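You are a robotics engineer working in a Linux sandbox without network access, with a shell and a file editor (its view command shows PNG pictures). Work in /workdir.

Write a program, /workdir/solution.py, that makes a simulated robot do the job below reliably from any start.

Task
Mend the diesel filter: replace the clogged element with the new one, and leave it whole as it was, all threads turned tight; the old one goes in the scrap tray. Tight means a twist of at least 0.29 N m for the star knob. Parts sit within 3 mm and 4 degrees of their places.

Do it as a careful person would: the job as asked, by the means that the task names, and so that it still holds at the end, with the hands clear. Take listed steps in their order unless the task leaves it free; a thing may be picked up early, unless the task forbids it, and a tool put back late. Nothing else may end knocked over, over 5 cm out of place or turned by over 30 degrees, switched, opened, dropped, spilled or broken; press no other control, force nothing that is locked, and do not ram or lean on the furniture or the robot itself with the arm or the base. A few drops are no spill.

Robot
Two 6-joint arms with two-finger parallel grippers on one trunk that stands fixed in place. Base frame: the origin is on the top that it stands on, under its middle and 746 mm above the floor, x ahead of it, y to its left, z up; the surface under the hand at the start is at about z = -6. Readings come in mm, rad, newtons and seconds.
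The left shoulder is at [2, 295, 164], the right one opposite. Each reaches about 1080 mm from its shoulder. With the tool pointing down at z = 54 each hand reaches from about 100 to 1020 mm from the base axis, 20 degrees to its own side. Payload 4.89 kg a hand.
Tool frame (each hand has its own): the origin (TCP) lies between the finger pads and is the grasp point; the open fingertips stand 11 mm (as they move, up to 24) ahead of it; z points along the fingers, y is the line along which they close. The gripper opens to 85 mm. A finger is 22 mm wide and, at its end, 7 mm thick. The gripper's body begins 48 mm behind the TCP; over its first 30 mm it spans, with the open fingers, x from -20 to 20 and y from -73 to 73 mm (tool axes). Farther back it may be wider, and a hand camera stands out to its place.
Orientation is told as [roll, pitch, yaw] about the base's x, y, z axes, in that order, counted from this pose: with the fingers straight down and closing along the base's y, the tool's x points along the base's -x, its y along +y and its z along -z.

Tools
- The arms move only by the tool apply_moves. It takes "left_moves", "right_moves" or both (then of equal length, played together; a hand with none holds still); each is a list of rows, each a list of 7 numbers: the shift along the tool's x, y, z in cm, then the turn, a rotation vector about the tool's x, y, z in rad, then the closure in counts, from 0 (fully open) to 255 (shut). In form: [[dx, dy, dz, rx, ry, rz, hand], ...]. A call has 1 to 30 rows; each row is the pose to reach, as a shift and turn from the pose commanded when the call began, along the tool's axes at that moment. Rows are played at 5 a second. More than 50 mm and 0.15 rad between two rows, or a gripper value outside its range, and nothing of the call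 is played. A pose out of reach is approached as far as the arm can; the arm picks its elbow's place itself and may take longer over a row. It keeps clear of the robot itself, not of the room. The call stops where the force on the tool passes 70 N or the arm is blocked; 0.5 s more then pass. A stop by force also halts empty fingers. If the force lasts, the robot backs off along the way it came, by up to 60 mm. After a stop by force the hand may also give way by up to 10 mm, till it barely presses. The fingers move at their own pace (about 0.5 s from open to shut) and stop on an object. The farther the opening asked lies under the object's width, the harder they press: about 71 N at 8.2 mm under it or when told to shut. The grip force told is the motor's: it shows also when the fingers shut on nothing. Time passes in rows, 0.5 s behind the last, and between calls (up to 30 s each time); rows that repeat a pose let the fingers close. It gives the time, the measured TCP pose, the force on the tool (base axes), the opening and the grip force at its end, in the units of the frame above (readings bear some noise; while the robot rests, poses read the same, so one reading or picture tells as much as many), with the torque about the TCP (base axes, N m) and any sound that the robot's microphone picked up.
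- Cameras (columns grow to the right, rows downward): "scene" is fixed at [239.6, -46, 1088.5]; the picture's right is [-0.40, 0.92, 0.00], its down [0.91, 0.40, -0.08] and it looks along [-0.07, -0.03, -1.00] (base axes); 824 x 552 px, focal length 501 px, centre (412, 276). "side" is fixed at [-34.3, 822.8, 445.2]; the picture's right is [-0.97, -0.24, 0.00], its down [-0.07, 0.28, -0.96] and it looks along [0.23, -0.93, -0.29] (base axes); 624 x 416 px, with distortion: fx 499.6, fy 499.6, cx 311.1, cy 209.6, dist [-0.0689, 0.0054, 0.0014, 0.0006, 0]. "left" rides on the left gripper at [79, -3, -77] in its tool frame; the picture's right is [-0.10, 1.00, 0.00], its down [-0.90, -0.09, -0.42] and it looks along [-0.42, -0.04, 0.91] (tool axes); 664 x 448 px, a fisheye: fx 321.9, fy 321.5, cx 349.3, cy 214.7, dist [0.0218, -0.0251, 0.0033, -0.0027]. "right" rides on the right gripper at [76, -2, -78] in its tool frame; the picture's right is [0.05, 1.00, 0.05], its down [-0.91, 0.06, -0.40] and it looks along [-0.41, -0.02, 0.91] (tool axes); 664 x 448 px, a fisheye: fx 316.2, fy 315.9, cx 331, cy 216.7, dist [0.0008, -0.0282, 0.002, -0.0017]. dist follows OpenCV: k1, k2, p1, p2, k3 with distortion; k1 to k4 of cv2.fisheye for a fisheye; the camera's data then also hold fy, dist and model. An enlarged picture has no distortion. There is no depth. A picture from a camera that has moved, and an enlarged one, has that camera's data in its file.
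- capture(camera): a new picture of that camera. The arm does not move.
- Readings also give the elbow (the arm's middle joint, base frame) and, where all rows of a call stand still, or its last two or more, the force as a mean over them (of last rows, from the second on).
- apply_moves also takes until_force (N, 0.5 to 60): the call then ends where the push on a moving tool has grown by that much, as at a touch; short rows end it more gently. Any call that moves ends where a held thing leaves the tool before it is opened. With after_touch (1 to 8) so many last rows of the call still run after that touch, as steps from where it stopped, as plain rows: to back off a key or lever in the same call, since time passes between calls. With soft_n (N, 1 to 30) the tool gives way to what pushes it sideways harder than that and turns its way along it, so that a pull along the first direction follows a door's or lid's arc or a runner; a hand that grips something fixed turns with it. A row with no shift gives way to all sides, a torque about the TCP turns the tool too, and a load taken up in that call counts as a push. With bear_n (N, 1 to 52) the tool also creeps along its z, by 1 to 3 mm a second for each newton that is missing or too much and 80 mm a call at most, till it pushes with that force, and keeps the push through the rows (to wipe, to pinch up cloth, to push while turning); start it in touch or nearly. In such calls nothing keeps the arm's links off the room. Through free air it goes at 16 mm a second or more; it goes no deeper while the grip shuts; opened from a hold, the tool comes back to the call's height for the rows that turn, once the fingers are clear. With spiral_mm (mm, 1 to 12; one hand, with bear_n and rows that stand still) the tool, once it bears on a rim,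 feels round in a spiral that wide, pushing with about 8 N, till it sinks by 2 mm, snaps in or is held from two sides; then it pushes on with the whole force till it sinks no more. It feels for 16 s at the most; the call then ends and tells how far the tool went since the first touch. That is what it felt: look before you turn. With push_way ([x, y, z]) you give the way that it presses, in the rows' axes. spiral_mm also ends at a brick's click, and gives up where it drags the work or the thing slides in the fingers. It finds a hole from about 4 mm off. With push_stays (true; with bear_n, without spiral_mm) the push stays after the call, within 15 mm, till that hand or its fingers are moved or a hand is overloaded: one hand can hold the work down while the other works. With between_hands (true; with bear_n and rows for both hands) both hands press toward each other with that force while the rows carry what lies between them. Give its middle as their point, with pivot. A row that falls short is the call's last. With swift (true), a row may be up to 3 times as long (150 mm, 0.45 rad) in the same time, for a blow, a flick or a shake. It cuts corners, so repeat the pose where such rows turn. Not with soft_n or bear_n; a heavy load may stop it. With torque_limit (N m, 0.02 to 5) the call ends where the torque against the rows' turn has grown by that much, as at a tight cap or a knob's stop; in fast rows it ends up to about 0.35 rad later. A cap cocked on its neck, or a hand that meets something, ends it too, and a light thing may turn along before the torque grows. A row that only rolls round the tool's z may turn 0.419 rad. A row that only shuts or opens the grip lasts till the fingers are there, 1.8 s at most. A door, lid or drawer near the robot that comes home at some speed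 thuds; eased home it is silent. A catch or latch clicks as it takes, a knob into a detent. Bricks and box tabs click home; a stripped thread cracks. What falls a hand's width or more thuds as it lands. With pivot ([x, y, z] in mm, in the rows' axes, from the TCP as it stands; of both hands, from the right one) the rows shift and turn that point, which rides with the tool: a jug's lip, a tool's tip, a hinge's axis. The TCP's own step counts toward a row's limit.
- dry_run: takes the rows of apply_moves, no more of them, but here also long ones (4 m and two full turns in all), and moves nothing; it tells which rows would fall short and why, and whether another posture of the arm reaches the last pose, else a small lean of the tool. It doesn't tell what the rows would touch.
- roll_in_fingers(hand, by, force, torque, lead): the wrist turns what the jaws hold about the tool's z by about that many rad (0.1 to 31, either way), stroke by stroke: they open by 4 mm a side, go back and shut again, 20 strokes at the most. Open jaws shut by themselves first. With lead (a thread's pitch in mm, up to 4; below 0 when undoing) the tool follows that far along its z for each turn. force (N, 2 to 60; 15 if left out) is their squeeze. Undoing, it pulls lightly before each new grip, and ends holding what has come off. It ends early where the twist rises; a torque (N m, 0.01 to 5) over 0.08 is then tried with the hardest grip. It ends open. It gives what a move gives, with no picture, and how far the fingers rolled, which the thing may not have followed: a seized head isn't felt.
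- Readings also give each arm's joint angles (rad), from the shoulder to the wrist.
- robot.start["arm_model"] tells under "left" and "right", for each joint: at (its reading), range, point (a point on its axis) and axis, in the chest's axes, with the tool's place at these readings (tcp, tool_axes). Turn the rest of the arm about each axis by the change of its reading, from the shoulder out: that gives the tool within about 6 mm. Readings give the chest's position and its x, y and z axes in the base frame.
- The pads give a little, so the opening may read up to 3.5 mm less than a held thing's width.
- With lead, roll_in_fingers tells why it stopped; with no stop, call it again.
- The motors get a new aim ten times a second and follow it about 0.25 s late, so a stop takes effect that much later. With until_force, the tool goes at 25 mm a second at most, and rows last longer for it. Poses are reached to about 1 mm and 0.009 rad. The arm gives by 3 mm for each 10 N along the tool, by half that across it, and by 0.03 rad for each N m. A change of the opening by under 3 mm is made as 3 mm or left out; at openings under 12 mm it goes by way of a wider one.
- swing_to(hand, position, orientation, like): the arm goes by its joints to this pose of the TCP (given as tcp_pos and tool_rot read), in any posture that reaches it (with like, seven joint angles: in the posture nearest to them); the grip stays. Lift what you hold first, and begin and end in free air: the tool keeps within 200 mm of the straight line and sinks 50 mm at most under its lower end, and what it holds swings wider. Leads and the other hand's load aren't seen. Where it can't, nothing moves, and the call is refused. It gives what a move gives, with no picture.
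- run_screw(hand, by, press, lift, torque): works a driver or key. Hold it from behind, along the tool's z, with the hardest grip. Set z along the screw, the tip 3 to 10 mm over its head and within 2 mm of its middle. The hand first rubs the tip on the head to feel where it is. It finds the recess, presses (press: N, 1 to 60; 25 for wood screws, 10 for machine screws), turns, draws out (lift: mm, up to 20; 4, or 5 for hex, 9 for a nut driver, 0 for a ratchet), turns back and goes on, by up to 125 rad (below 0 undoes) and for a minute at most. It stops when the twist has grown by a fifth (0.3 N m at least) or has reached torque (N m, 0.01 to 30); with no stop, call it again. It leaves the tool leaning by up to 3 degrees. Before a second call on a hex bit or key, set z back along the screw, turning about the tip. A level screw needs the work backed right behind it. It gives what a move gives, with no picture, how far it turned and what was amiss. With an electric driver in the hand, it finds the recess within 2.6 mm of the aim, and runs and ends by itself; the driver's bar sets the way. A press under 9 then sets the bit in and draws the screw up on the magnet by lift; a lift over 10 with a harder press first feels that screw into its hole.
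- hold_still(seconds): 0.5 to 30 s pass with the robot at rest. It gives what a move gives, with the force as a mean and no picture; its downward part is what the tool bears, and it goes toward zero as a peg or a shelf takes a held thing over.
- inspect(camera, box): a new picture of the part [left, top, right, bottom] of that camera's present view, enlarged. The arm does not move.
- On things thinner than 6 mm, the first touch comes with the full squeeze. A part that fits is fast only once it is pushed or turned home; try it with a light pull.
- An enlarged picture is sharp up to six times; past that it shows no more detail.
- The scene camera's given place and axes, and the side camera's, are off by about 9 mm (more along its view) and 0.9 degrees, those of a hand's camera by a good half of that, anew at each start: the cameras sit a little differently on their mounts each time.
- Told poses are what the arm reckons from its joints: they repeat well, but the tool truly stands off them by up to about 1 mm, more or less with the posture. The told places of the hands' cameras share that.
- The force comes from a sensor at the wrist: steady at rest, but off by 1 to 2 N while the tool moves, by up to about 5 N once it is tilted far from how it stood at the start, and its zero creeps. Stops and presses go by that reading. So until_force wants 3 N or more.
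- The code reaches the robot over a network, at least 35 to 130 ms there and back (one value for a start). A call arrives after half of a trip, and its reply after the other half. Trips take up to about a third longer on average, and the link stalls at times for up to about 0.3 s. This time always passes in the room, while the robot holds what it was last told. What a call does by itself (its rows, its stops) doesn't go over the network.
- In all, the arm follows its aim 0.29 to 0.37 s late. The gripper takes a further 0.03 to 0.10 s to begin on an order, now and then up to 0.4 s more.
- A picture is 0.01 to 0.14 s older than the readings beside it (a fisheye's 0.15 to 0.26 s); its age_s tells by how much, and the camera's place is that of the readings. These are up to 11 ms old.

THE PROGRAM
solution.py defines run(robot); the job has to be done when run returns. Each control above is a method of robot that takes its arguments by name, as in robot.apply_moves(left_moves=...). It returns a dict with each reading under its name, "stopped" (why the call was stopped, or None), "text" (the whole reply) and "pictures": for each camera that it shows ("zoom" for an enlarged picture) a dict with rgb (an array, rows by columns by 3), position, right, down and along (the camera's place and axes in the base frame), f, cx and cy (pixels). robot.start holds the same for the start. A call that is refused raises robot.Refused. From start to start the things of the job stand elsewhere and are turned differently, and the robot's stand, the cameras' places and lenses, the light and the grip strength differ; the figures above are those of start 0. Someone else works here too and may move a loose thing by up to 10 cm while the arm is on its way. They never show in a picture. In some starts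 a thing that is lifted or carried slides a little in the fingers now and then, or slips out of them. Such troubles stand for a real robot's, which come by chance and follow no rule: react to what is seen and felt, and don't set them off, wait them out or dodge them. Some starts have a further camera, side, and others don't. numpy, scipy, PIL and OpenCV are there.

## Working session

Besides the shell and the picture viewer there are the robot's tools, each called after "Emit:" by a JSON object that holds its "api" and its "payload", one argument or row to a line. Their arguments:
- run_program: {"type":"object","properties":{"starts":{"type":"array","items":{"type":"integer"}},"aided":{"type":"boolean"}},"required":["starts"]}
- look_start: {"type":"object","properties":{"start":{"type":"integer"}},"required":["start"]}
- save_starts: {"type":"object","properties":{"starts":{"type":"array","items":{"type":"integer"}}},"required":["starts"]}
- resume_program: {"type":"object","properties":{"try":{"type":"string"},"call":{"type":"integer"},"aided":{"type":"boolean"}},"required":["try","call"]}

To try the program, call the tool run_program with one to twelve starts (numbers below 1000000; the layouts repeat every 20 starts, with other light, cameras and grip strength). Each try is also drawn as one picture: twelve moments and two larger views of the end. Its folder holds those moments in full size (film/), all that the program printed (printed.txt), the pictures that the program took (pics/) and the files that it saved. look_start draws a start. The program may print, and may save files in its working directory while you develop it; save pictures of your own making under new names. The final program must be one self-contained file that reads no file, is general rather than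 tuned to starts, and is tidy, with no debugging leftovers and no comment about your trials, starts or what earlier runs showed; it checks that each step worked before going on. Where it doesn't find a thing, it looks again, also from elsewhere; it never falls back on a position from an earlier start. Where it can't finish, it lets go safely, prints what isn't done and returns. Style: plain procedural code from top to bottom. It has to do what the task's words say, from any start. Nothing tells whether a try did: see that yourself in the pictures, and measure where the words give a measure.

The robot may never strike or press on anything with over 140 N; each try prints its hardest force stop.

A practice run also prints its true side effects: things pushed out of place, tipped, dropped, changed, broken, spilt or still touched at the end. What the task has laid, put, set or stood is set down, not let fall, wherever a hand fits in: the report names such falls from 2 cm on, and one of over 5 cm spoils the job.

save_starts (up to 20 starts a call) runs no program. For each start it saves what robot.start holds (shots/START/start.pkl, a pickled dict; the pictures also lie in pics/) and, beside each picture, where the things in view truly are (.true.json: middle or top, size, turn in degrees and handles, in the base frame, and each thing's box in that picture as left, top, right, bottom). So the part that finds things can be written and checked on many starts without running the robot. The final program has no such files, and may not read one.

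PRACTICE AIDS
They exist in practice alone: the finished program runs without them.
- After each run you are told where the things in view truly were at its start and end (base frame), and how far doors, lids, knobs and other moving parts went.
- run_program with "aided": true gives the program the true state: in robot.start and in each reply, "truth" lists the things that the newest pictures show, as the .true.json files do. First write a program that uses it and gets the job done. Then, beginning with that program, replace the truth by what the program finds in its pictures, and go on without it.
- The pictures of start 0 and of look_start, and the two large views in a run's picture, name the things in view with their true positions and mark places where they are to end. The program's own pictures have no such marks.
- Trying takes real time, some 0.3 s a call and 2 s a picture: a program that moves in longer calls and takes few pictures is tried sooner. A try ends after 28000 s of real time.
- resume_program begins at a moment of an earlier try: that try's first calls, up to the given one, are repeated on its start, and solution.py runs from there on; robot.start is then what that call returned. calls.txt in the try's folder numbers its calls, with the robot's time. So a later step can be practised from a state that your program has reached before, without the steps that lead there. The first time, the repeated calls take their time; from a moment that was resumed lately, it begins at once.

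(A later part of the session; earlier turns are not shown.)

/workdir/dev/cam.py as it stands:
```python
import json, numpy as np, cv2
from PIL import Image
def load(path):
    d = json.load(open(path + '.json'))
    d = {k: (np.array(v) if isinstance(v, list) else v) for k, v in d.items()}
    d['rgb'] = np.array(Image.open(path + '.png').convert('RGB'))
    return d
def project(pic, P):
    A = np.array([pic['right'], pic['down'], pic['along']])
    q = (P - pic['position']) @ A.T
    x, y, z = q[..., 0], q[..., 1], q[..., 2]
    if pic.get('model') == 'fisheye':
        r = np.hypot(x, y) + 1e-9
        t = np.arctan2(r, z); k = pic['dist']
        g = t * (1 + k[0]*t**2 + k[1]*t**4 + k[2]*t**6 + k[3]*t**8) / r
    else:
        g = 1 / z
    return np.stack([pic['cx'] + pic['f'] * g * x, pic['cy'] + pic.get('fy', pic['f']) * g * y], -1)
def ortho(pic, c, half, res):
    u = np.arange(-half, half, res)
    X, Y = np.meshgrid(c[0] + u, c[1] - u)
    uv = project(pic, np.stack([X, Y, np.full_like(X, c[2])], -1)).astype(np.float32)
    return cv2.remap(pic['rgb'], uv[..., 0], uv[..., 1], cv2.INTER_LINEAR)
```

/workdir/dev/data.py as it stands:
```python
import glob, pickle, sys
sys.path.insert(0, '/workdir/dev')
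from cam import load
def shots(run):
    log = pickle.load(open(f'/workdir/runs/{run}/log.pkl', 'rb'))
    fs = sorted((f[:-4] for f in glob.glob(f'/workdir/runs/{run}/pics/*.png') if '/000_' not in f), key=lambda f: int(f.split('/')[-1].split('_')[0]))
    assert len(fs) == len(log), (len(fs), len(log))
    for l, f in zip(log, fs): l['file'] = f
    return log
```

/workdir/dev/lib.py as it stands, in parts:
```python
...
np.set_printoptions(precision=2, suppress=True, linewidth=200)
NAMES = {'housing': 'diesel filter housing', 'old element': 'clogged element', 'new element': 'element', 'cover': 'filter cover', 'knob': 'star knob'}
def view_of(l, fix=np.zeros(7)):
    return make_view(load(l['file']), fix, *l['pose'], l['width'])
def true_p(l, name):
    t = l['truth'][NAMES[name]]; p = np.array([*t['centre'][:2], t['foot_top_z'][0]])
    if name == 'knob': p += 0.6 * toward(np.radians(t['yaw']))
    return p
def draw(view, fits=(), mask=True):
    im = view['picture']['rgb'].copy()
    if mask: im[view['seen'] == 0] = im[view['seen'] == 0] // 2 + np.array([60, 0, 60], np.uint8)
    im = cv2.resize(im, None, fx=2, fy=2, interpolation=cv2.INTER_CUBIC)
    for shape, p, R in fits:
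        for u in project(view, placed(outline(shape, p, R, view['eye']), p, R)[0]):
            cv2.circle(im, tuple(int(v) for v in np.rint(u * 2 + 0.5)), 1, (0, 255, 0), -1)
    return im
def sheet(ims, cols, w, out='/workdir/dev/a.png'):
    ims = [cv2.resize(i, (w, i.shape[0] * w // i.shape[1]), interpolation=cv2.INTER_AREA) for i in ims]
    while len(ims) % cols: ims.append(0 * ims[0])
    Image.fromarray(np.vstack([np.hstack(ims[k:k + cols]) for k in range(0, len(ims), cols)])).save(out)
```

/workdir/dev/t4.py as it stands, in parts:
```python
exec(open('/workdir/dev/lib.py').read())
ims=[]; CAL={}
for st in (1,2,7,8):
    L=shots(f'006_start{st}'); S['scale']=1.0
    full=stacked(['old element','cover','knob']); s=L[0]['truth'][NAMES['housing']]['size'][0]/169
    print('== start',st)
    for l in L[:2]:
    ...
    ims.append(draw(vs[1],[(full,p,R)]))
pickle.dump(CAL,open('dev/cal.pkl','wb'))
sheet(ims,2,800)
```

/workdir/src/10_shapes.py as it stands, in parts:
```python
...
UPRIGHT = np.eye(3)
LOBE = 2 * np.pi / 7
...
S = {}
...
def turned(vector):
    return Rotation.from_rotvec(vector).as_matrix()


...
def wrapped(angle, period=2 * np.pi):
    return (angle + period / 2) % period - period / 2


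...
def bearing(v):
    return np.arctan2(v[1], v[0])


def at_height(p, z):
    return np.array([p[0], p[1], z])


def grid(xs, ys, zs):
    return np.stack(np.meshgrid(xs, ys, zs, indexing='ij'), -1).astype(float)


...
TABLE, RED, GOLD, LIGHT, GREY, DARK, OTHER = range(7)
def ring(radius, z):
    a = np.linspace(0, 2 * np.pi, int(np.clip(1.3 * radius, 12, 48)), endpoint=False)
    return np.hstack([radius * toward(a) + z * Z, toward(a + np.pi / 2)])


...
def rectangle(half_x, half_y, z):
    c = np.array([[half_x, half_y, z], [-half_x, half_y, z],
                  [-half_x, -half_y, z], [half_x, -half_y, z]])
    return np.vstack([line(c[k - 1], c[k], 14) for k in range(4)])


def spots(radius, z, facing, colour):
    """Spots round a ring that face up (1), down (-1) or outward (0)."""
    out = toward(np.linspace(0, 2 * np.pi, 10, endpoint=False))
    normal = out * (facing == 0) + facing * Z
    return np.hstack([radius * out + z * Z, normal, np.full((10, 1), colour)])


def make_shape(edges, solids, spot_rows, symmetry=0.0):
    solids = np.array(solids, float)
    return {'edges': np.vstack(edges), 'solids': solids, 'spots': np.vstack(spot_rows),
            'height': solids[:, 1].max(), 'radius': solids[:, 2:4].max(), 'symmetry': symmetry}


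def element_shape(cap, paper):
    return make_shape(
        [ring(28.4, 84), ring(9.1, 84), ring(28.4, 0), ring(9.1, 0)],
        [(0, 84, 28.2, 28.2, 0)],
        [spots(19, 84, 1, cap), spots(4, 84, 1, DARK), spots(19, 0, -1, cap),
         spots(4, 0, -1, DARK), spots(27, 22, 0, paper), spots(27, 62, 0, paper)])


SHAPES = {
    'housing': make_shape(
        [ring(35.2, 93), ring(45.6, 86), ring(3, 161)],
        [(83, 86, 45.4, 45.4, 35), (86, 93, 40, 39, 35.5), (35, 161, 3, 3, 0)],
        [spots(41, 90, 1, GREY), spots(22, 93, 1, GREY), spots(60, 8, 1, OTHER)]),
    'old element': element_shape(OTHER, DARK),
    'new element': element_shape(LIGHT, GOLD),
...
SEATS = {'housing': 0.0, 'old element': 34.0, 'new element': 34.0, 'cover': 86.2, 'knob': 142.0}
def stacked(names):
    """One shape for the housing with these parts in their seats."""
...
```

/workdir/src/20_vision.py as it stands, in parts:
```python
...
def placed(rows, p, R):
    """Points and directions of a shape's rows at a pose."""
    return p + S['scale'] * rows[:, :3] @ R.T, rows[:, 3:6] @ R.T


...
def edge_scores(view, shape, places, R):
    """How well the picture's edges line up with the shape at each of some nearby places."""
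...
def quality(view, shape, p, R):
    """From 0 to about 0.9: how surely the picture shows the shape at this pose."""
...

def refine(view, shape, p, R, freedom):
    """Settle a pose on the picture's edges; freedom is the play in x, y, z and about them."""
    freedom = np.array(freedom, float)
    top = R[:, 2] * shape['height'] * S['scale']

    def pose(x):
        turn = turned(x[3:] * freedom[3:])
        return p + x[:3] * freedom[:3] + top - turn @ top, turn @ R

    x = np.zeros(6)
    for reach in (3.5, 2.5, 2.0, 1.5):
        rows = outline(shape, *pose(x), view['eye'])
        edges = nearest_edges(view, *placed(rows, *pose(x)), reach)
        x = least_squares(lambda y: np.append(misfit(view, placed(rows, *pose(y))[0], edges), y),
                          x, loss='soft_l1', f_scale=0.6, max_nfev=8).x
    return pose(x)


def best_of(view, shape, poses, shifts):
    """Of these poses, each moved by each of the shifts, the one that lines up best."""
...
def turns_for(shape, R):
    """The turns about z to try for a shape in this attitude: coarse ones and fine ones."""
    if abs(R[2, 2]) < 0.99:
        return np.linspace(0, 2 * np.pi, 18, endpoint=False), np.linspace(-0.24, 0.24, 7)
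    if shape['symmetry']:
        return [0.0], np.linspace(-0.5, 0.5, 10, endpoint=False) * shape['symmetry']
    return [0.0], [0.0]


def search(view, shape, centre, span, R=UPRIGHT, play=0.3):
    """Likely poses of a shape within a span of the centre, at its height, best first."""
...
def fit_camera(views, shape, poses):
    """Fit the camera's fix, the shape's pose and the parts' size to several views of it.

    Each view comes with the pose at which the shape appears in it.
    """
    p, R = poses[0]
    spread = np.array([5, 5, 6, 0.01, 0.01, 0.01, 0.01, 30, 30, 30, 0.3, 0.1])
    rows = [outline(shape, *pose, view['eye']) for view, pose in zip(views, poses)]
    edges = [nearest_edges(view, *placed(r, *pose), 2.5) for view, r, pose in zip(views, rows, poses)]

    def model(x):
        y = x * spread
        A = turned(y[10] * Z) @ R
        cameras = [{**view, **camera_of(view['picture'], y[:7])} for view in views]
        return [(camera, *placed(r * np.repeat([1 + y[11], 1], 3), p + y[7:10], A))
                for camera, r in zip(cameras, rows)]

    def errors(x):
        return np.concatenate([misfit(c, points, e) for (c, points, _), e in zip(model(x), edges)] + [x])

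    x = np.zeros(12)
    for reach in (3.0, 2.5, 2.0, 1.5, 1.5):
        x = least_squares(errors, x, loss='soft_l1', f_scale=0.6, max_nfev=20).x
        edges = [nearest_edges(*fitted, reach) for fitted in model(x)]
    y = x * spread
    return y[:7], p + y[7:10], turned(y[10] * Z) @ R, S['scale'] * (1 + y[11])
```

View /workdir/dev/a.png

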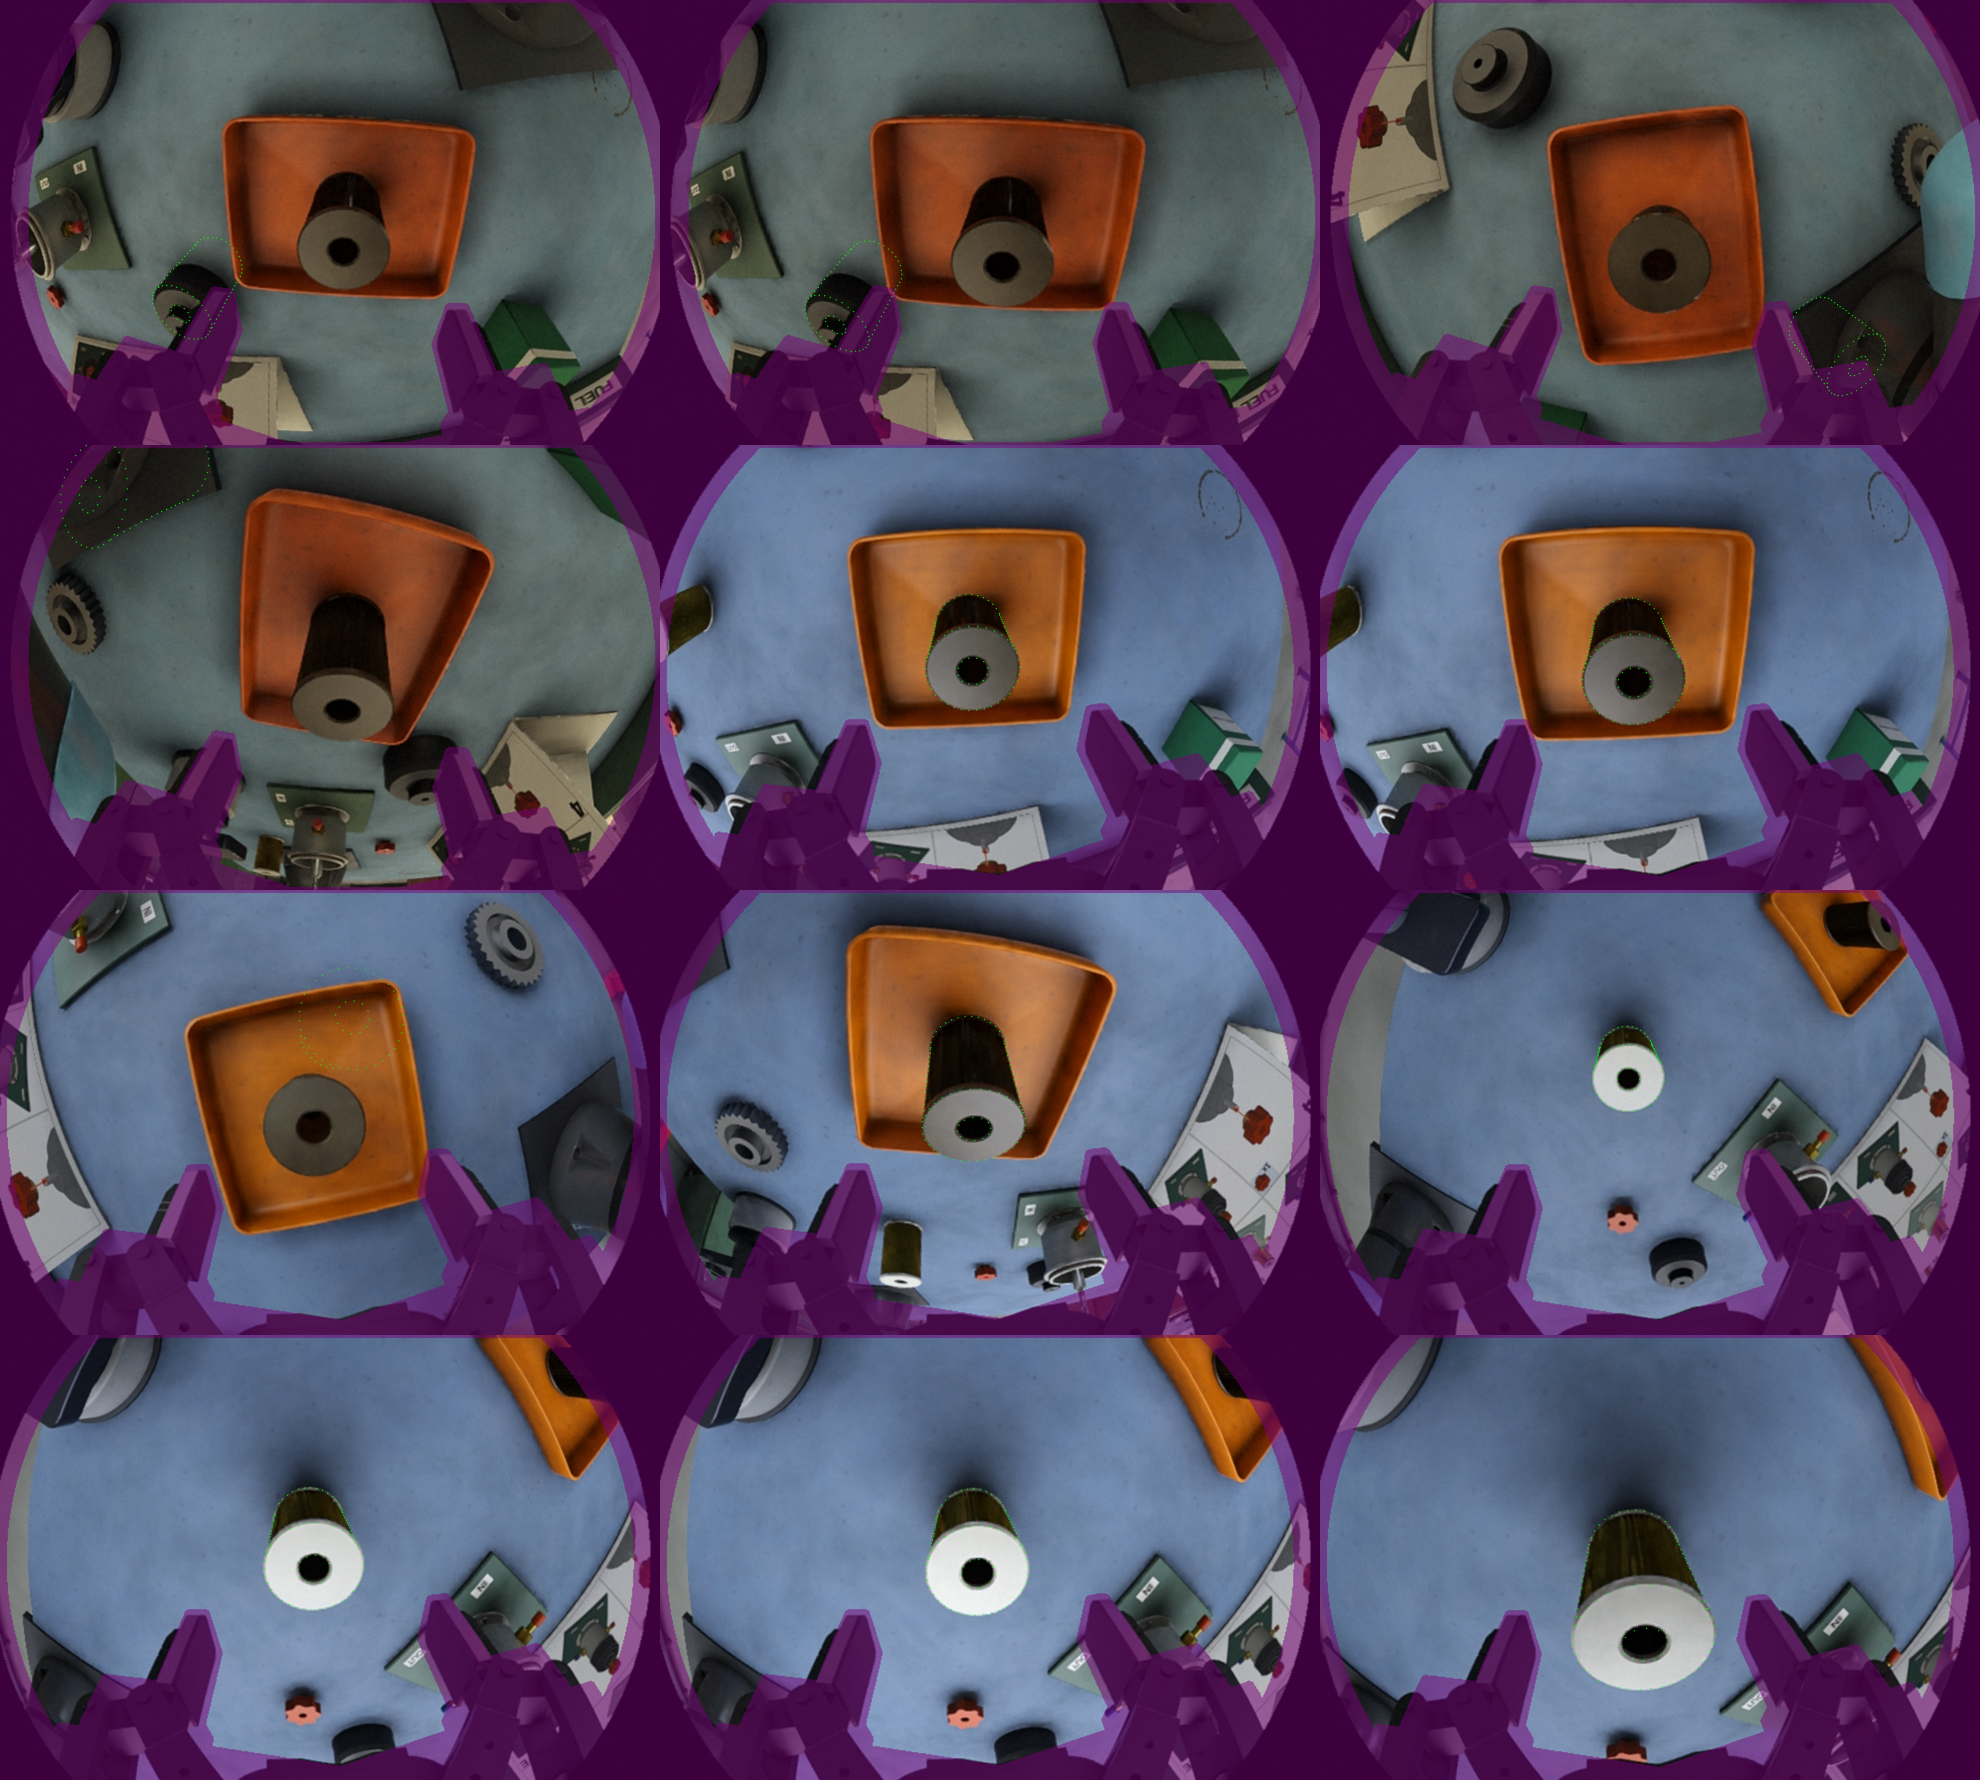

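```bash
cd /workdir; ls runs/007_start8; grep -A2 -E "^turned 0.58|^turned 4" runs/007_start8/out.txt | cut -c1-230 | head -60; python3 - <<'EOF'
import json,glob,numpy as np
for st in range(20):
    T={}
    for f in glob.glob(f'/workdir/shots/{st}/pics/*.true.json'):
        d=json.load(open(f))
        for t in (d if isinstance(d,list) else d.get('things',[])): T[t['name']]=t
    o=[]
    for n in ('diesel filter housing','element','scrap tray'):
        if n in T:
            c=np.array(T[n]['centre'][:2]); d=c-[60,420]; r=np.linalg.norm(d)
            o.append('%s r%.0f h%.2f rr%.0f o%.0f'%(c,r,np.arctan2(d[1],d[0])+np.arcsin(134/r),np.linalg.norm(c-[60,-420]),np.linalg.norm(c)))
        else: o.append('?')
    print(st,' | '.join(o))
EOF
```

```text
calls.txt
film
film.png
out.txt
pics
printed.txt
solution.py
turned 4.49 t 451.6 left [289.5, -85.4, 175.0] [0.0, 0.0, -2.841] F [-1.7, 3.4, 14.1] T [0.08, 0.1, 0.02] w 41.3 37.0 stop None
turned by 4.487
eased t 453.3 left [289.5, -85.4, 175.0] [0.0, -0.002, -2.841] F [-0.1, 0.8, 2.2] T [-0.02, 0.01, 0.01] w 41.3 36.4 stop None
--
turned 4.49 t 468.3 left [288.4, -85.7, 173.5] [-0.002, -0.004, -2.843] F [-4.0, 1.9, 14.1] T [0.21, 0.25, 0.01] w 41.3 36.5 stop None
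turned by 4.491
eased t 470.0 left [288.4, -85.8, 173.5] [-0.004, -0.002, -2.843] F [-2.7, -1.1, 2.3] T [0.15, 0.2, 0.02] w 41.3 36.9 stop None
--
turned 4.49 t 480.8 left [288.1, -86.6, 172.7] [-0.002, -0.002, 0.375] F [-0.2, 1.1, 2.5] T [-0.02, 0.01, -0.23] w 41.3 36.8 stop stopped in row 11 (left hand): the torque grew by the amount asked; the commanded pose is now the me
turned by 1.271
     [([288.0, -86.0, 77.0], -116.0), ([289.0, -86.0, 112.0], -116.0), ([287.0, -86.0, 154.0], -167.0)]
--
turned 0.58 t 491.2 left [288.5, -87.0, 171.7] [0.0, -0.001, 1.288] F [-0.8, 0.6, 0.8] T [-0.03, -0.19, -0.2] w 41.0 36.6 stop stopped in row 3 (left hand): the torque grew by the amount asked; the commanded pose is now the measur
LIMIT 0.15 -0.016999999999999904 73] | stopped in row 3 (left hand): the torque grew by the amount asked; the commanded pose is now the measured one
     [([288.0, -86.0, 77.0], -116.0), ([289.0, -86.0, 112.0], -116.0), ([287.0, -86.0, 154.0], -166.0)]
--
turned 0.58 t 494.7 left [288.8, -87.4, 171.6] [0.0, -0.002, 1.318] F [-1.2, 0.5, 2.4] T [0.24, -0.01, -0.19] w 41.0 36.3 stop stopped in row 3 (left hand): the torque grew by the amount asked; the commanded pose is now the measur
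LIMIT 0.2 -0.006999999999999673 98] | stopped in row 3 (left hand): the torque grew by the amount asked; the commanded pose is now the measured one
     [([288.0, -86.0, 77.0], -115.0), ([289.0, -86.0, 112.0], -116.0), ([287.0, -87.0, 154.0], -165.0)]
--
turned 0.58 t 498.6 left [289.1, -87.8, 171.5] [-0.002, -0.004, 1.316] F [-1.3, 0.8, 2.2] T [0.17, 0.03, -0.12] w 41.0 36.5 stop stopped in row 3 (left hand): the torque grew by the amount asked; the commanded pose is now the meas
LIMIT 0.25 -0.03500000000000014 98] | stopped in row 3 (left hand): the torque grew by the amount asked; the commanded pose is now the measured one
     [([289.0, -87.0, 77.0], -115.0), ([289.0, -86.0, 112.0], -115.0), ([288.0, -87.0, 154.0], -165.0)]
--
turned 0.58 t 503.1 left [289.5, -88.1, 171.5] [-0.004, -0.002, 1.29] F [-0.3, 0.4, 2.4] T [0.27, 0.31, -0.12] w 41.0 35.9 stop stopped in row 4 (left hand): the torque grew by the amount asked; the commanded pose is now the measu
LIMIT 0.3 -0.05899999999999972 73] | stopped in row 4 (left hand): the torque grew by the amount asked; the commanded pose is now the measured one
     [([289.0, -87.0, 77.0], -115.0), ([290.0, -87.0, 112.0], -115.0), ([288.0, -87.0, 154.0], -167.0)]
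--
turned 0.58 t 507.5 left [289.8, -89.0, 171.4] [-0.004, -0.003, 1.274] F [1.1, -0.8, -0.4] T [-0.1, 0.05, 0.02] w 41.0 35.8 stop stopped in row 4 (left hand): the torque grew by the amount asked; the commanded pose is now the meas
LIMIT 0.35 -0.04899999999999993 73] | stopped in row 4 (left hand): the torque grew by the amount asked; the commanded pose is now the measured one
     [([289.0, -88.0, 77.0], -115.0), ([290.0, -87.0, 112.0], -115.0), ([288.0, -88.0, 154.0], -168.0)]
--
turned 0.58 t 512.5 left [290.2, -89.5, 171.3] [-0.005, -0.003, 1.227] F [-0.5, 0.0, -0.2] T [-0.2, -0.39, -0.22] w 41.0 35.9 stop stopped in row 6 (left hand): the torque grew by the amount asked; the commanded pose is now the me
LIMIT 0.4 -0.08000000000000007 73] | stopped in row 6 (left hand): the torque grew by the amount asked; the commanded pose is now the measured one
     [([290.0, -88.0, 77.0], -115.0), ([291.0, -88.0, 112.0], -115.0), ([289.0, -88.0, 154.0], -171.0)]
--
turned 0.58 t 516.4 left [290.7, -89.9, 171.3] [-0.005, -0.004, 1.225] F [0.7, -0.8, 0.1] T [-0.27, -0.25, -0.12] w 41.0 36.1 stop stopped in row 4 (left hand): the torque grew by the amount asked; the commanded pose is now the me
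LIMIT 0.45 -0.03799999999999981 73] | stopped in row 4 (left hand): the torque grew by the amount asked; the commanded pose is now the measured one
     [([290.0, -89.0, 77.0], -115.0), ([291.0, -88.0, 112.0], -115.0), ([289.0, -89.0, 154.0], -172.0)]
--
turned 0.58 t 520.3 left [291.4, -90.6, 170.8] [-0.002, -0.007, 1.216] F [-1.2, 1.0, 3.5] T [0.21, 0.24, -0.05] w 41.0 34.6 stop stopped in row 4 (left hand): the torque grew by the amount asked; the commanded pose is now the meas
LIMIT 0.5 -0.04400000000000004 73] | stopped in row 4 (left hand): the torque grew by the amount asked; the commanded pose is now the measured one
     [([291.0, -89.0, 77.0], -114.0), ([292.0, -89.0, 112.0], -114.0), ([290.0, -89.0, 154.0], -173.0)]
--
turned 0.58 t 533.0 left [292.2, -91.1, 170.1] [-0.004, -0.009, 0.686] F [-1.5, -0.4, 16.5] T [0.26, -0.09, 0.52] w 41.0 36.3 stop None
LIMIT 0.6 -0.5640000000000001 96]
     [([293.0, -90.0, 77.0], -140.0), ([293.0, -90.0, 112.0], -141.0), ([292.0, -89.0, 154.0], 157.0)]
--
turned 0.58 t 546.3 left [292.3, -91.7, 169.0] [0.002, -0.012, 0.143] F [-0.2, 0.0, 15.3] T [-0.08, 0.03, 0.55] w 41.0 35.2 stop None
LIMIT 0.7 -0.554 2]
     [([293.0, -91.0, 77.0], -170.0), ([294.0, -91.0, 112.0], -170.0), ([293.0, -90.0, 154.0], 126.0)]
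--
turned 0.58 t 558.5 left [292.4, -91.8, 168.5] [0.004, -0.011, -0.408] F [0.7, -0.6, 11.5] T [-0.25, -0.1, 0.36] w 41.0 34.8 stop None
LIMIT 0.8 -0.555 43]
     [([294.0, -91.0, 77.0], 160.0), ([294.0, -92.0, 112.0], 160.0), ([294.0, -90.0, 154.0], 95.0)]
--
turned 0.58 t 570.3 left [292.3, -91.2, 168.1] [0.007, -0.012, -0.962] F [-1.5, 1.0, 15.3] T [-0.01, -0.29, 0.43] w 41.0 35.1 stop None
LIMIT 1.0 -0.557 42]
     [([294.0, -92.0, 77.0], 130.0), ([294.0, -92.0, 112.0], 130.0), ([294.0, -91.0, 154.0], 64.0)]
--
0 [214. -53.] r497 h-0.98 rr398 o220 | [  91. -223.] r644 h-1.31 rr199 o241 | [251. 182.] r305 h-0.44 rr632 o310
1 [ 142. -109.] r535 h-1.16 rr322 o179 | [  -1. -276.] r699 h-1.47 rr156 o276 | ?
2 [440. -43.] r599 h-0.66 rr535 o442 | [217. -35.] r481 h-0.96 rr416 o220 | [325. 226.] r328 h-0.21 rr698 o396
3 [223. -72.] r518 h-0.99 rr384 o234 | [ 250. -230.] r677 h-1.09 rr269 o340 | ?
4 [283. -88.] r555 h-0.91 rr400 o296 | [ 315. -289.] r753 h-1.05 rr287 o427 | [329. 139.] r389 h-0.46 rr620 o357
5 [330. -62.] r552 h-0.82 rr448 o336 | [ 199. -202.] r637 h-1.14 rr259 o284 | [305. 215.] r319 h-0.26 rr681 o373
6 [339. -34.] r533 h-0.77 rr476 o341 | [ 449. -211.] r741 h-0.84 rr442 o496 | [376. 226.] r371 h-0.18 rr719 o439
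7 [ 391. -148.] r657 h-0.84 rr428 o418 | [ 247. -139.] r589 h-1.02 rr338 o283 | [338. 122.] r408 h-0.49 rr609 o359
8 [295. -77.] r550 h-0.88 rr416 o305 | [ 251. -386.] r828 h-1.18 rr194 o460 | ?
9 [260. -42.] r503 h-0.89 rr428 o263 | [ 189. -221.] r654 h-1.17 rr237 o291 | ?
10 [328.  10.] r490 h-0.71 rr507 o328 | [ 398. -238.] r740 h-0.91 rr384 o464 | [327. 245.] r319 h-0.15 rr717 o409
11 [376. -68.] r581 h-0.76 rr473 o382 | [ 233. -273.] r714 h-1.14 rr227 o359 | [331. 209.] r343 h-0.26 rr685 o391
12 [300. -46.] r524 h-0.84 rr444 o304 | [ 215. -325.] r761 h-1.19 rr182 o390 | ?
13 [218. -34.] r481 h-0.95 rr417 o221 | [ 219. -264.] r702 h-1.15 rr223 o343 | ?
14 [268.  12.] r458 h-0.80 rr479 o268 | [ 240. -261.] r704 h-1.12 rr240 o355 | [285. 241.] r288 h-0.19 rr698 o373
15 [299.  25.] r462 h-0.73 rr505 o300 | [ 414. -195.] r710 h-0.86 rr419 o458 | ?
16 [ 308. -144.] r616 h-0.94 rr371 o340 | [ 255. -344.] r788 h-1.15 rr209 o428 | [316. 193.] r342 h-0.32 rr664 o370
17 [383. -94.] r607 h-0.79 rr459 o394 | [ 227. -194.] r636 h-1.09 rr281 o299 | [290. 161.] r346 h-0.45 rr625 o332
18 [353.  24.] r493 h-0.66 rr532 o354 | [ 273. -273.] r725 h-1.09 rr259 o386 | [299. 245.] r296 h-0.16 rr707 o387
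19 [ 226. -102.] r548 h-1.02 rr359 o248 | [ 217. -286.] r723 h-1.17 rr206 o359 | ?
```

```bash
cd /workdir; python3 - <<'EOF'
p='src/10_shapes.py'; s=open(p).read()
s=s.replace("""        [ring(28.4, 84), ring(9.1, 84), ring(28.4, 0), ring(9.1, 0)],
        [(0, 84, 28.2, 28.2, 0)],""","""        [ring(28, 84), ring(9.1, 84), ring(28, 0), ring(9.1, 0)],
        [(0, 84, 27.6, 27.6, 0)],""")
s=s.replace("element_shape(OTHER, DARK)","element_shape(GREY, DARK)")
s=s.replace("""    'old element': element""","""    'plate': make_shape(
        [rectangle(84.5, 74.5, 8)], [(110, 126, 47, 47, 0)], [spots(60, 8, 1, OTHER)], np.pi),
    'old element': element""")
open(p,'w').write(s)
p='src/20_vision.py'; s=open(p).read()
s=s.replace('''def refine(view, shape, p, R, freedom):
    """Settle a pose on the picture's edges; freedom is the play in x, y, z and about them."""''','''def refine(view, shape, p, R, freedom, axes=UPRIGHT):
    """Settle a pose on the picture's edges; freedom is the play along the axes and about them."""''')
s=s.replace('''        turn = turned(x[3:] * freedom[3:])
        return p + x[:3] * freedom[:3] + top - turn @ top, turn @ R''','''        turn = turned(axes @ (x[3:] * freedom[3:]))
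        return p + axes @ (x[:3] * freedom[:3]) + top - turn @ top, turn @ R''')
s=s.replace('''    Each view comes with the pose at which the shape appears in it.
''','''    Each view comes with the pose at which the shape appears in it. A knob on top
    of the shape may sit short of tight, so its height is fitted too.
''')
s=s.replace("30, 30, 30, 0.3, 0.1])","30, 30, 30, 0.3, 0.1, 1])")
s=s.replace('''        return [(camera, *placed(r * np.repeat([1 + y[11], 1], 3), p + y[7:10], A))
                for camera, r in zip(cameras, rows)]''','''        return [(camera, *placed(r * np.repeat([1 + y[11], 1], 3),
                                 p + y[7:10] + y[12] * Z * (r[:, 2:3] > SEATS['knob']), A))
                for camera, r in zip(cameras, rows)]''')
s=s.replace("x = np.zeros(12)","x = np.zeros(len(spread))")
open(p,'w').write(s)
EOF
timeout 200 python3 dev/t4.py | grep -E "cal|==" 
cat > dev/t6.py <<'EOF'
exec(open('/workdir/dev/lib.py').read())
CAL=pickle.load(open('dev/cal.pkl','rb'))
INV={v:k for k,v in NAMES.items()}
ims=[]
for st in (1,2,7,8):
    L=shots(f'006_start{st}'); fix,S['scale'],tz=CAL[st]; s=S['scale']
    print('== start',st)
    for i,l in enumerate(L):
        w=l['label'].split(' ',1)
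        if w[0]=='stroke' and i%2:
            v=view_of(l,fix); sh=stacked(['old element','cover','knob']); sh['edges']=sh['edges'][sh['edges'][:,2]<142]; sh['symmetry']=0
            f=search(v,sh,at_height(l['pose'][0],tz),12)
            if not f: print(i,'none'); continue
            q,p,_=f[0]; K=SHAPES['knob']
            pk,Rk=best_of(v,K,[(p+142*s*Z,turned(a*Z)) for a in turns_for(K,UPRIGHT)[1]],np.arange(-2,12,.5)[:,None]*Z)
            pk,Rk=refine(v,K,pk,Rk,[0,0,2,0,0,.2])
            P=SHAPES['plate']; pp,Rp=best_of(v,P,[(p,turned(a*Z)) for a in np.arange(0,np.pi,.025)],np.zeros((1,3)))
            print(i,'stroke %.2f'%q,p-true_p(l,'housing'),'knob %.2f'%quality(v,K,pk,Rk),pk-true_p(l,'knob'),'lift %.1f'%(pk[2]-p[2]-142*s),'yaw %.1f'%np.degrees(wrapped(bearing(Rk[:,0])-np.radians(l['truth']['star knob']['yaw']+20.7),LOBE)),'plate %.2f %.1f'%(edge_scores(v,P,pp[None],Rp)[0],np.degrees(wrapped(bearing(Rp[:,0])-np.radians(l['truth'][NAMES['housing']]['yaw']),np.pi))))
        if w[0] in('held','above','seated') and w[1] in INV and l['width']>10:
            name=INV[w[1]]; sh=SHAPES[name]; v=view_of(l,fix); tcp,tool=l['pose']
            p=tcp-Z*({'knob':6,'cover':10}.get(name,2)+sh['height']*s)
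            R=turned(np.radians(l['truth'][w[1]]['yaw']+20.7)*Z)
            o=np.arange(-6,6.1,.75); p1,R1=best_of(v,sh,[(p,R)],grid(o,[-.7,0,.7],o).reshape(-1,3)@tool.T)
            p2,R2=refine(v,sh,p1,R1,[3,.5,3,.005,.05,.02],tool)
            p3,R3=refine(v,sh,p1,R1,[3,.5,3,0,0,.02],tool)
            print(i,l['label'],'q %.2f'%quality(v,sh,p2,R2),(p2-true_p(l,name))@tool,'tilt',np.degrees(R2[:,2]@tool)[:2],l['truth'][w[1]]['tilt'],'| upright',(p3-true_p(l,name))@tool)
            if w[0]=='above': ims.append(draw(v,[(sh,p2,R2)])[200:,300:1060])
sheet(ims[:12],4,480)
EOF
timeout 300 python3 dev/t6.py
```

```text
== start 1
 cal [-0.2  -4.48 -1.81] [-0.17 -0.2   0.32] f -0.0054 [-0.42 -0.78  2.86] scale 0.9797 0.2
== start 2
 cal [ 0.25  4.03 -0.65] [-0.21 -0.1  -0.38] f -0.0049 [ 0.62 -0.33  1.82] scale 0.9907 0.2
== start 7
 cal [-2.17  1.36 -5.77] [-0.22 -0.25 -0.07] f -0.0016 [-0.22  0.21  1.26] scale 0.9880 0.2
== start 8
 cal [-0.72 -4.19  6.89] [ 0.02 -0.24 -0.24] f -0.0064 [ 0.25 -0.58 -0.03] scale 0.9947 0.2
== start 1
9 stroke 0.77 [-0.46 -0.76  2.84] knob 0.87 [ 0.72 -2.33  0.16] lift 2.0 yaw -0.1 plate 0.85 -0.2
11 stroke 0.76 [ 0.32 -0.69  2.89] knob 0.84 [0.51 0.88 0.86] lift 3.6 yaw 0.2 plate 0.80 -1.2
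13 stroke 0.74 [-0.31 -0.76  2.98] knob 0.87 [-1.8  -1.11  0.73] lift 5.4 yaw -0.2 plate 0.86 0.2
15 stroke 0.72 [-0.04 -0.79  2.93] knob 0.87 [ 1.56 -0.8   0.22] lift 6.9 yaw -0.4 plate 0.82 -1.2
18 held star knob q 0.92 [ 0.82 -0.38 -0.96] tilt [ 0.2  -0.16] 0 | upright [ 1.17 -0.43 -1.18]
27 held filter cover q 0.77 [ 0.38 -0.1  -1.7 ] tilt [-0.42 -0.01] 0 | upright [-0.01 -0.28 -1.72]
28 held filter cover q 0.77 [ 0.23  0.   -1.19] tilt [-0.33  0.06] 0 | upright [-0.03  0.05 -1.27]
37 held clogged element q 0.87 [ 0.01 -0.26 -1.74] tilt [-0.85  0.33] 1 | upright [-0.49  0.04 -1.94]
38 held clogged element q 0.87 [-0.06 -0.43 -1.45] tilt [-0.98  0.24] 0 | upright [-0.33 -0.35 -1.73]
54 held element q 0.81 [-2.55  0.05 -1.27] tilt [ 0.4  -0.03] 1 | upright [-2.02 -0.14 -1.27]
56 above element q 0.84 [-2.27 -0.62 -0.65] tilt [ 0.79 -0.02] 0 | upright [-2.1  -0.59 -0.34]
57 seated element q 0.66 [-1.67 -0.17 -1.9 ] tilt [ 1.05 -0.37] 0 | upright [-0.81 -0.05 -1.62]
62 held filter cover q 0.79 [ 0.16 -0.09 -1.62] tilt [-0.46  0.21] 0 | upright [ 0.04 -0.04 -1.65]
64 above filter cover q 0.80 [-0.    0.14 -1.83] tilt [-0.33  0.21] 1 | upright [-0.36  0.22 -1.84]
65 seated filter cover q 0.82 [-0.42 -0.69 -2.37] tilt [-0.58  0.18] 1 | upright [-0.67 -0.44 -2.38]
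70 held star knob q 0.91 [ 0.18 -0.83 -0.15] tilt [-0.04 -0.46] 1 | upright [ 0.19 -0.94 -0.16]
72 above star knob q 0.90 [ 1.4  -0.66 -0.89] tilt [-0.08 -0.47] 1 | upright [ 1.48 -0.87 -0.9 ]
73 seated star knob q 0.87 [-0.02 -0.78 -0.72] tilt [ 0.27 -0.57] 1 | upright [ 0.4  -1.06 -1.04]
75 stroke 0.70 [ 0.38 -0.61  3.03] knob 0.81 [-0.96 -0.11  1.06] lift 6.7 yaw 0.3 plate 0.77 -1.2
77 stroke 0.70 [ 0.26 -1.03  2.91] knob 0.80 [ 1.82 -1.25  0.1 ] lift 4.8 yaw 0.7 plate 0.81 -1.2
79 stroke 0.75 [ 0.13 -0.86  2.95] knob 0.76 [-1.44 -2.02  0.84] lift 3.5 yaw 0.1 plate 0.82 -1.2
== start 2
9 stroke 0.80 [0.33 0.35 2.15] knob 0.86 [-1.17  0.68  0.33] lift 2.7 yaw 0.1 plate 0.91 0.8
11 stroke 0.80 [-0.36  0.32  2.16] knob 0.87 [ 0.85 -1.24 -0.05] lift 4.3 yaw 0.3 plate 0.93 -1.6
13 stroke 0.83 [ 0.35 -0.3   2.36] knob 0.83 [0.5  1.28 0.71] lift 5.8 yaw -0.1 plate 0.93 -0.2
17 held star knob q 0.49 [0.32 1.22 0.28] tilt [0.3  0.02] 0 | upright [0.68 1.24 0.01]
26 held filter cover q 0.86 [ 0.39  0.03 -1.25] tilt [-0.45 -0.17] 0 | upright [ 0.22 -0.   -1.28]
27 held filter cover q 0.91 [ 0.47 -0.15 -1.89] tilt [-0.51 -0.1 ] 0 | upright [ 0.24 -0.14 -1.92]
36 held clogged element q 0.84 [ 0.83  0.29 -1.42] tilt [-0.62 -0.12] 0 | upright [ 0.24  0.29 -2.02]
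37 held clogged element q 0.90 [ 0.14  0.34 -0.62] tilt [-0.69 -0.11] 0 | upright [-0.24  0.35 -0.73]
53 held element q 0.90 [-0.34  0.36 -2.75] tilt [1.64 0.11] 1 | upright [-0.42  0.52 -1.88]
55 above element q 0.85 [-1.44 -0.03 -0.03] tilt [-0.26  0.12] 1 | upright [-1.82  0.15 -0.03]
56 seated element q 0.69 [-4.41  2.17  0.79] tilt [ 1.16 -0.81] 0 | upright [-1.71  1.05 -0.41]
69 held star knob q 0.34 [ 0.97  1.54 -1.13] tilt [ 0.04 -0.13] 0 | upright [ 0.92  1.52 -1.1 ]
71 above star knob q 0.41 [ 0.56  1.12 -0.61] tilt [ 0.01 -0.13] 0 | upright [ 0.68  1.11 -0.71]
72 seated star knob q 0.45 [ 1.33  1.52 -0.12] tilt [ 0.06 -0.03] 0 | upright [ 1.48  1.51 -0.25]
73 stroke 0.55 [ 0.43 -0.2   1.87] knob 0.84 [ 1.97 -0.46  1.43] lift 8.0 yaw -0.4 plate 0.77 -1.6
75 stroke 0.47 [3.12 7.9  1.71] knob 0.27 [1.53 6.8  0.72] lift 6.5 yaw -24.4 plate 0.58 0.4
77 stroke 0.52 [0.5  0.27 1.67] knob 0.82 [1.92 1.7  0.92] lift 4.7 yaw 0.0 plate 0.90 -1.5
== start 7
9 stroke 0.75 [-0.11  0.55  1.98] knob 0.85 [1.47 0.72 0.15] lift 1.2 yaw 0.0 plate 0.80 -0.7
11 stroke 0.75 [-0.55  0.35  2.15] knob 0.87 [-2.11  0.56  0.04] lift 3.0 yaw 0.2 plate 0.81 0.7
13 stroke 0.75 [0.06 0.22 1.84] knob 0.85 [ 0.4  -1.28  0.54] lift 4.8 yaw 0.2 plate 0.79 -0.7
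15 stroke 0.75 [0.59 0.89 2.05] knob 0.84 [0.61 2.49 0.31] lift 6.3 yaw -0.0 plate 0.81 -1.7
19 held star knob q 0.90 [ 0.98  1.17 -0.05] tilt [0.   0.04] 0 | upright [ 1.34  1.18 -0.3 ]
28 held filter cover q 0.77 [ 0.73  0.92 -1.99] tilt [-0.39  0.04] 1 | upright [ 0.59  1.08 -2.02]
29 held filter cover q 0.79 [ 1.27 -0.29 -0.88] tilt [-0.5   0.18] 0 | upright [ 0.87 -0.2  -0.96]
38 held clogged element q 0.82 [ 0.75  0.17 -0.7 ] tilt [-1.41 -0.01] 0 | upright [-1.62 -0.09  0.06]
39 held clogged element q 0.88 [ 0.85  0.03 -2.05] tilt [ 1.23 -0.16] 1 | upright [ 0.82 -0.19 -1.3 ]
55 held element q 0.84 [-2.6  -0.19  0.43] tilt [-0.06  0.41] 0 | upright [-1.81  0.64 -0.08]
57 above element q 0.79 [-0.83  0.56 -0.29] tilt [0.05 0.25] 0 | upright [-0.87  0.6  -0.38]
58 seated element q 0.64 [-0.83 -0.04 -0.48] tilt [-0.66  0.02] 0 | upright [-1.49 -0.04 -0.41]
63 held filter cover q 0.80 [ 1.31  0.15 -1.4 ] tilt [-0.34 -0.09] 0 | upright [ 1.22  0.1  -1.42]
65 above filter cover q 0.80 [ 1.25  0.5  -1.02] tilt [-0.29 -0.19] 0 | upright [ 0.97  0.4  -0.98]
66 seated filter cover q 0.75 [ 1.07  0.42 -0.46] tilt [-0.3  -0.18] 0 | upright [ 0.81  0.41 -0.43]
75 none
== start 8
9 stroke 0.79 [-0.49 -0.78  0.49] knob 0.83 [ 1.08 -0.99 -0.14] lift 1.4 yaw -0.0 plate 0.74 0.9
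11 stroke 0.80 [-0.25  0.07  0.61] knob 0.84 [-0.59  1.56  0.77] lift 3.2 yaw -0.1 plate 0.78 -0.5
13 stroke 0.78 [-0.19 -0.68  0.3 ] knob 0.83 [-0.21 -2.28  0.28] lift 5.0 yaw 0.9 plate 0.88 -0.1
15 stroke 0.77 [ 0.23 -0.29  0.75] knob 0.83 [0.6  1.19 0.37] lift 6.7 yaw 0.3 plate 0.88 -0.1
18 held star knob q 0.91 [-0.4  -1.65 -0.5 ] tilt [ 0.55 -0.07] 0 | upright [ 0.   -1.66 -0.72]
27 held filter cover q 0.80 [ 1.13  0.09 -1.18] tilt [-0.41 -0.02] 0 | upright [ 0.77  0.02 -1.23]
28 held filter cover q 0.85 [ 0.61  0.16 -1.09] tilt [-0.45 -0.08] 1 | upright [ 0.12  0.2  -1.12]
37 held clogged element q 0.88 [-0.61 -0.35 -0.45] tilt [-0.83  0.02] 0 | upright [-1.17 -0.33 -0.51]
38 held clogged element q 0.88 [-0.44 -0.23 -0.96] tilt [-0.88  0.11] 0 | upright [-0.91 -0.1  -1.03]
54 held element q 0.84 [-1.7  -0.57 -0.21] tilt [-0.01 -0.04] 0 | upright [-1.3  -0.47 -0.43]
56 above element q 0.86 [-1.99  0.11 -0.05] tilt [0.15 0.02] 0 | upright [-1.61  0.1  -0.2 ]
57 seated element q 0.62 [-0.33  0.21 -1.58] tilt [0.63 0.32] 0 | upright [ 0.57  0.11 -1.3 ]
62 held filter cover q 0.87 [ 0.72 -0.2  -1.26] tilt [-0.18  0.34] 1 | upright [ 0.69  0.14 -1.27]
64 above filter cover q 0.84 [ 0.94 -0.54 -1.63] tilt [-0.06  0.31] 1 | upright [ 0.81 -0.21 -1.63]
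65 seated filter cover q 0.80 [ 0.04 -0.32 -1.32] tilt [-0.37  0.31] 0 | upright [-0.18 -0.29 -1.36]
70 held star knob q 0.82 [ 0.47 -1.68 -0.98] tilt [-0.1 -0.3] 1 | upright [ 0.4  -1.9  -0.95]
72 above star knob q 0.64 [-0.12 -1.38 -0.57] tilt [-0.1  -0.19] 1 | upright [-0.02 -1.45 -0.64]
73 seated star knob q 0.59 [ 0.82 -1.83 -0.3 ] tilt [ 0.08 -0.02] 0 | upright [ 0.88 -1.84 -0.33]
75 stroke 0.72 [ 0.53 -0.21  0.47] knob 0.78 [-1.07  0.89  0.85] lift 6.5 yaw -0.5 plate 0.77 -0.5
77 stroke 0.75 [0.34 0.42 0.65] knob 0.81 [1.88 0.68 1.15] lift 4.6 yaw -0.5 plate 0.77 -2.0
79 stroke 0.71 [0.52 0.38 0.99] knob 0.84 [-0.77 -1.15  0.92] lift 3.0 yaw 0.1 plate 0.78 -1.0
```

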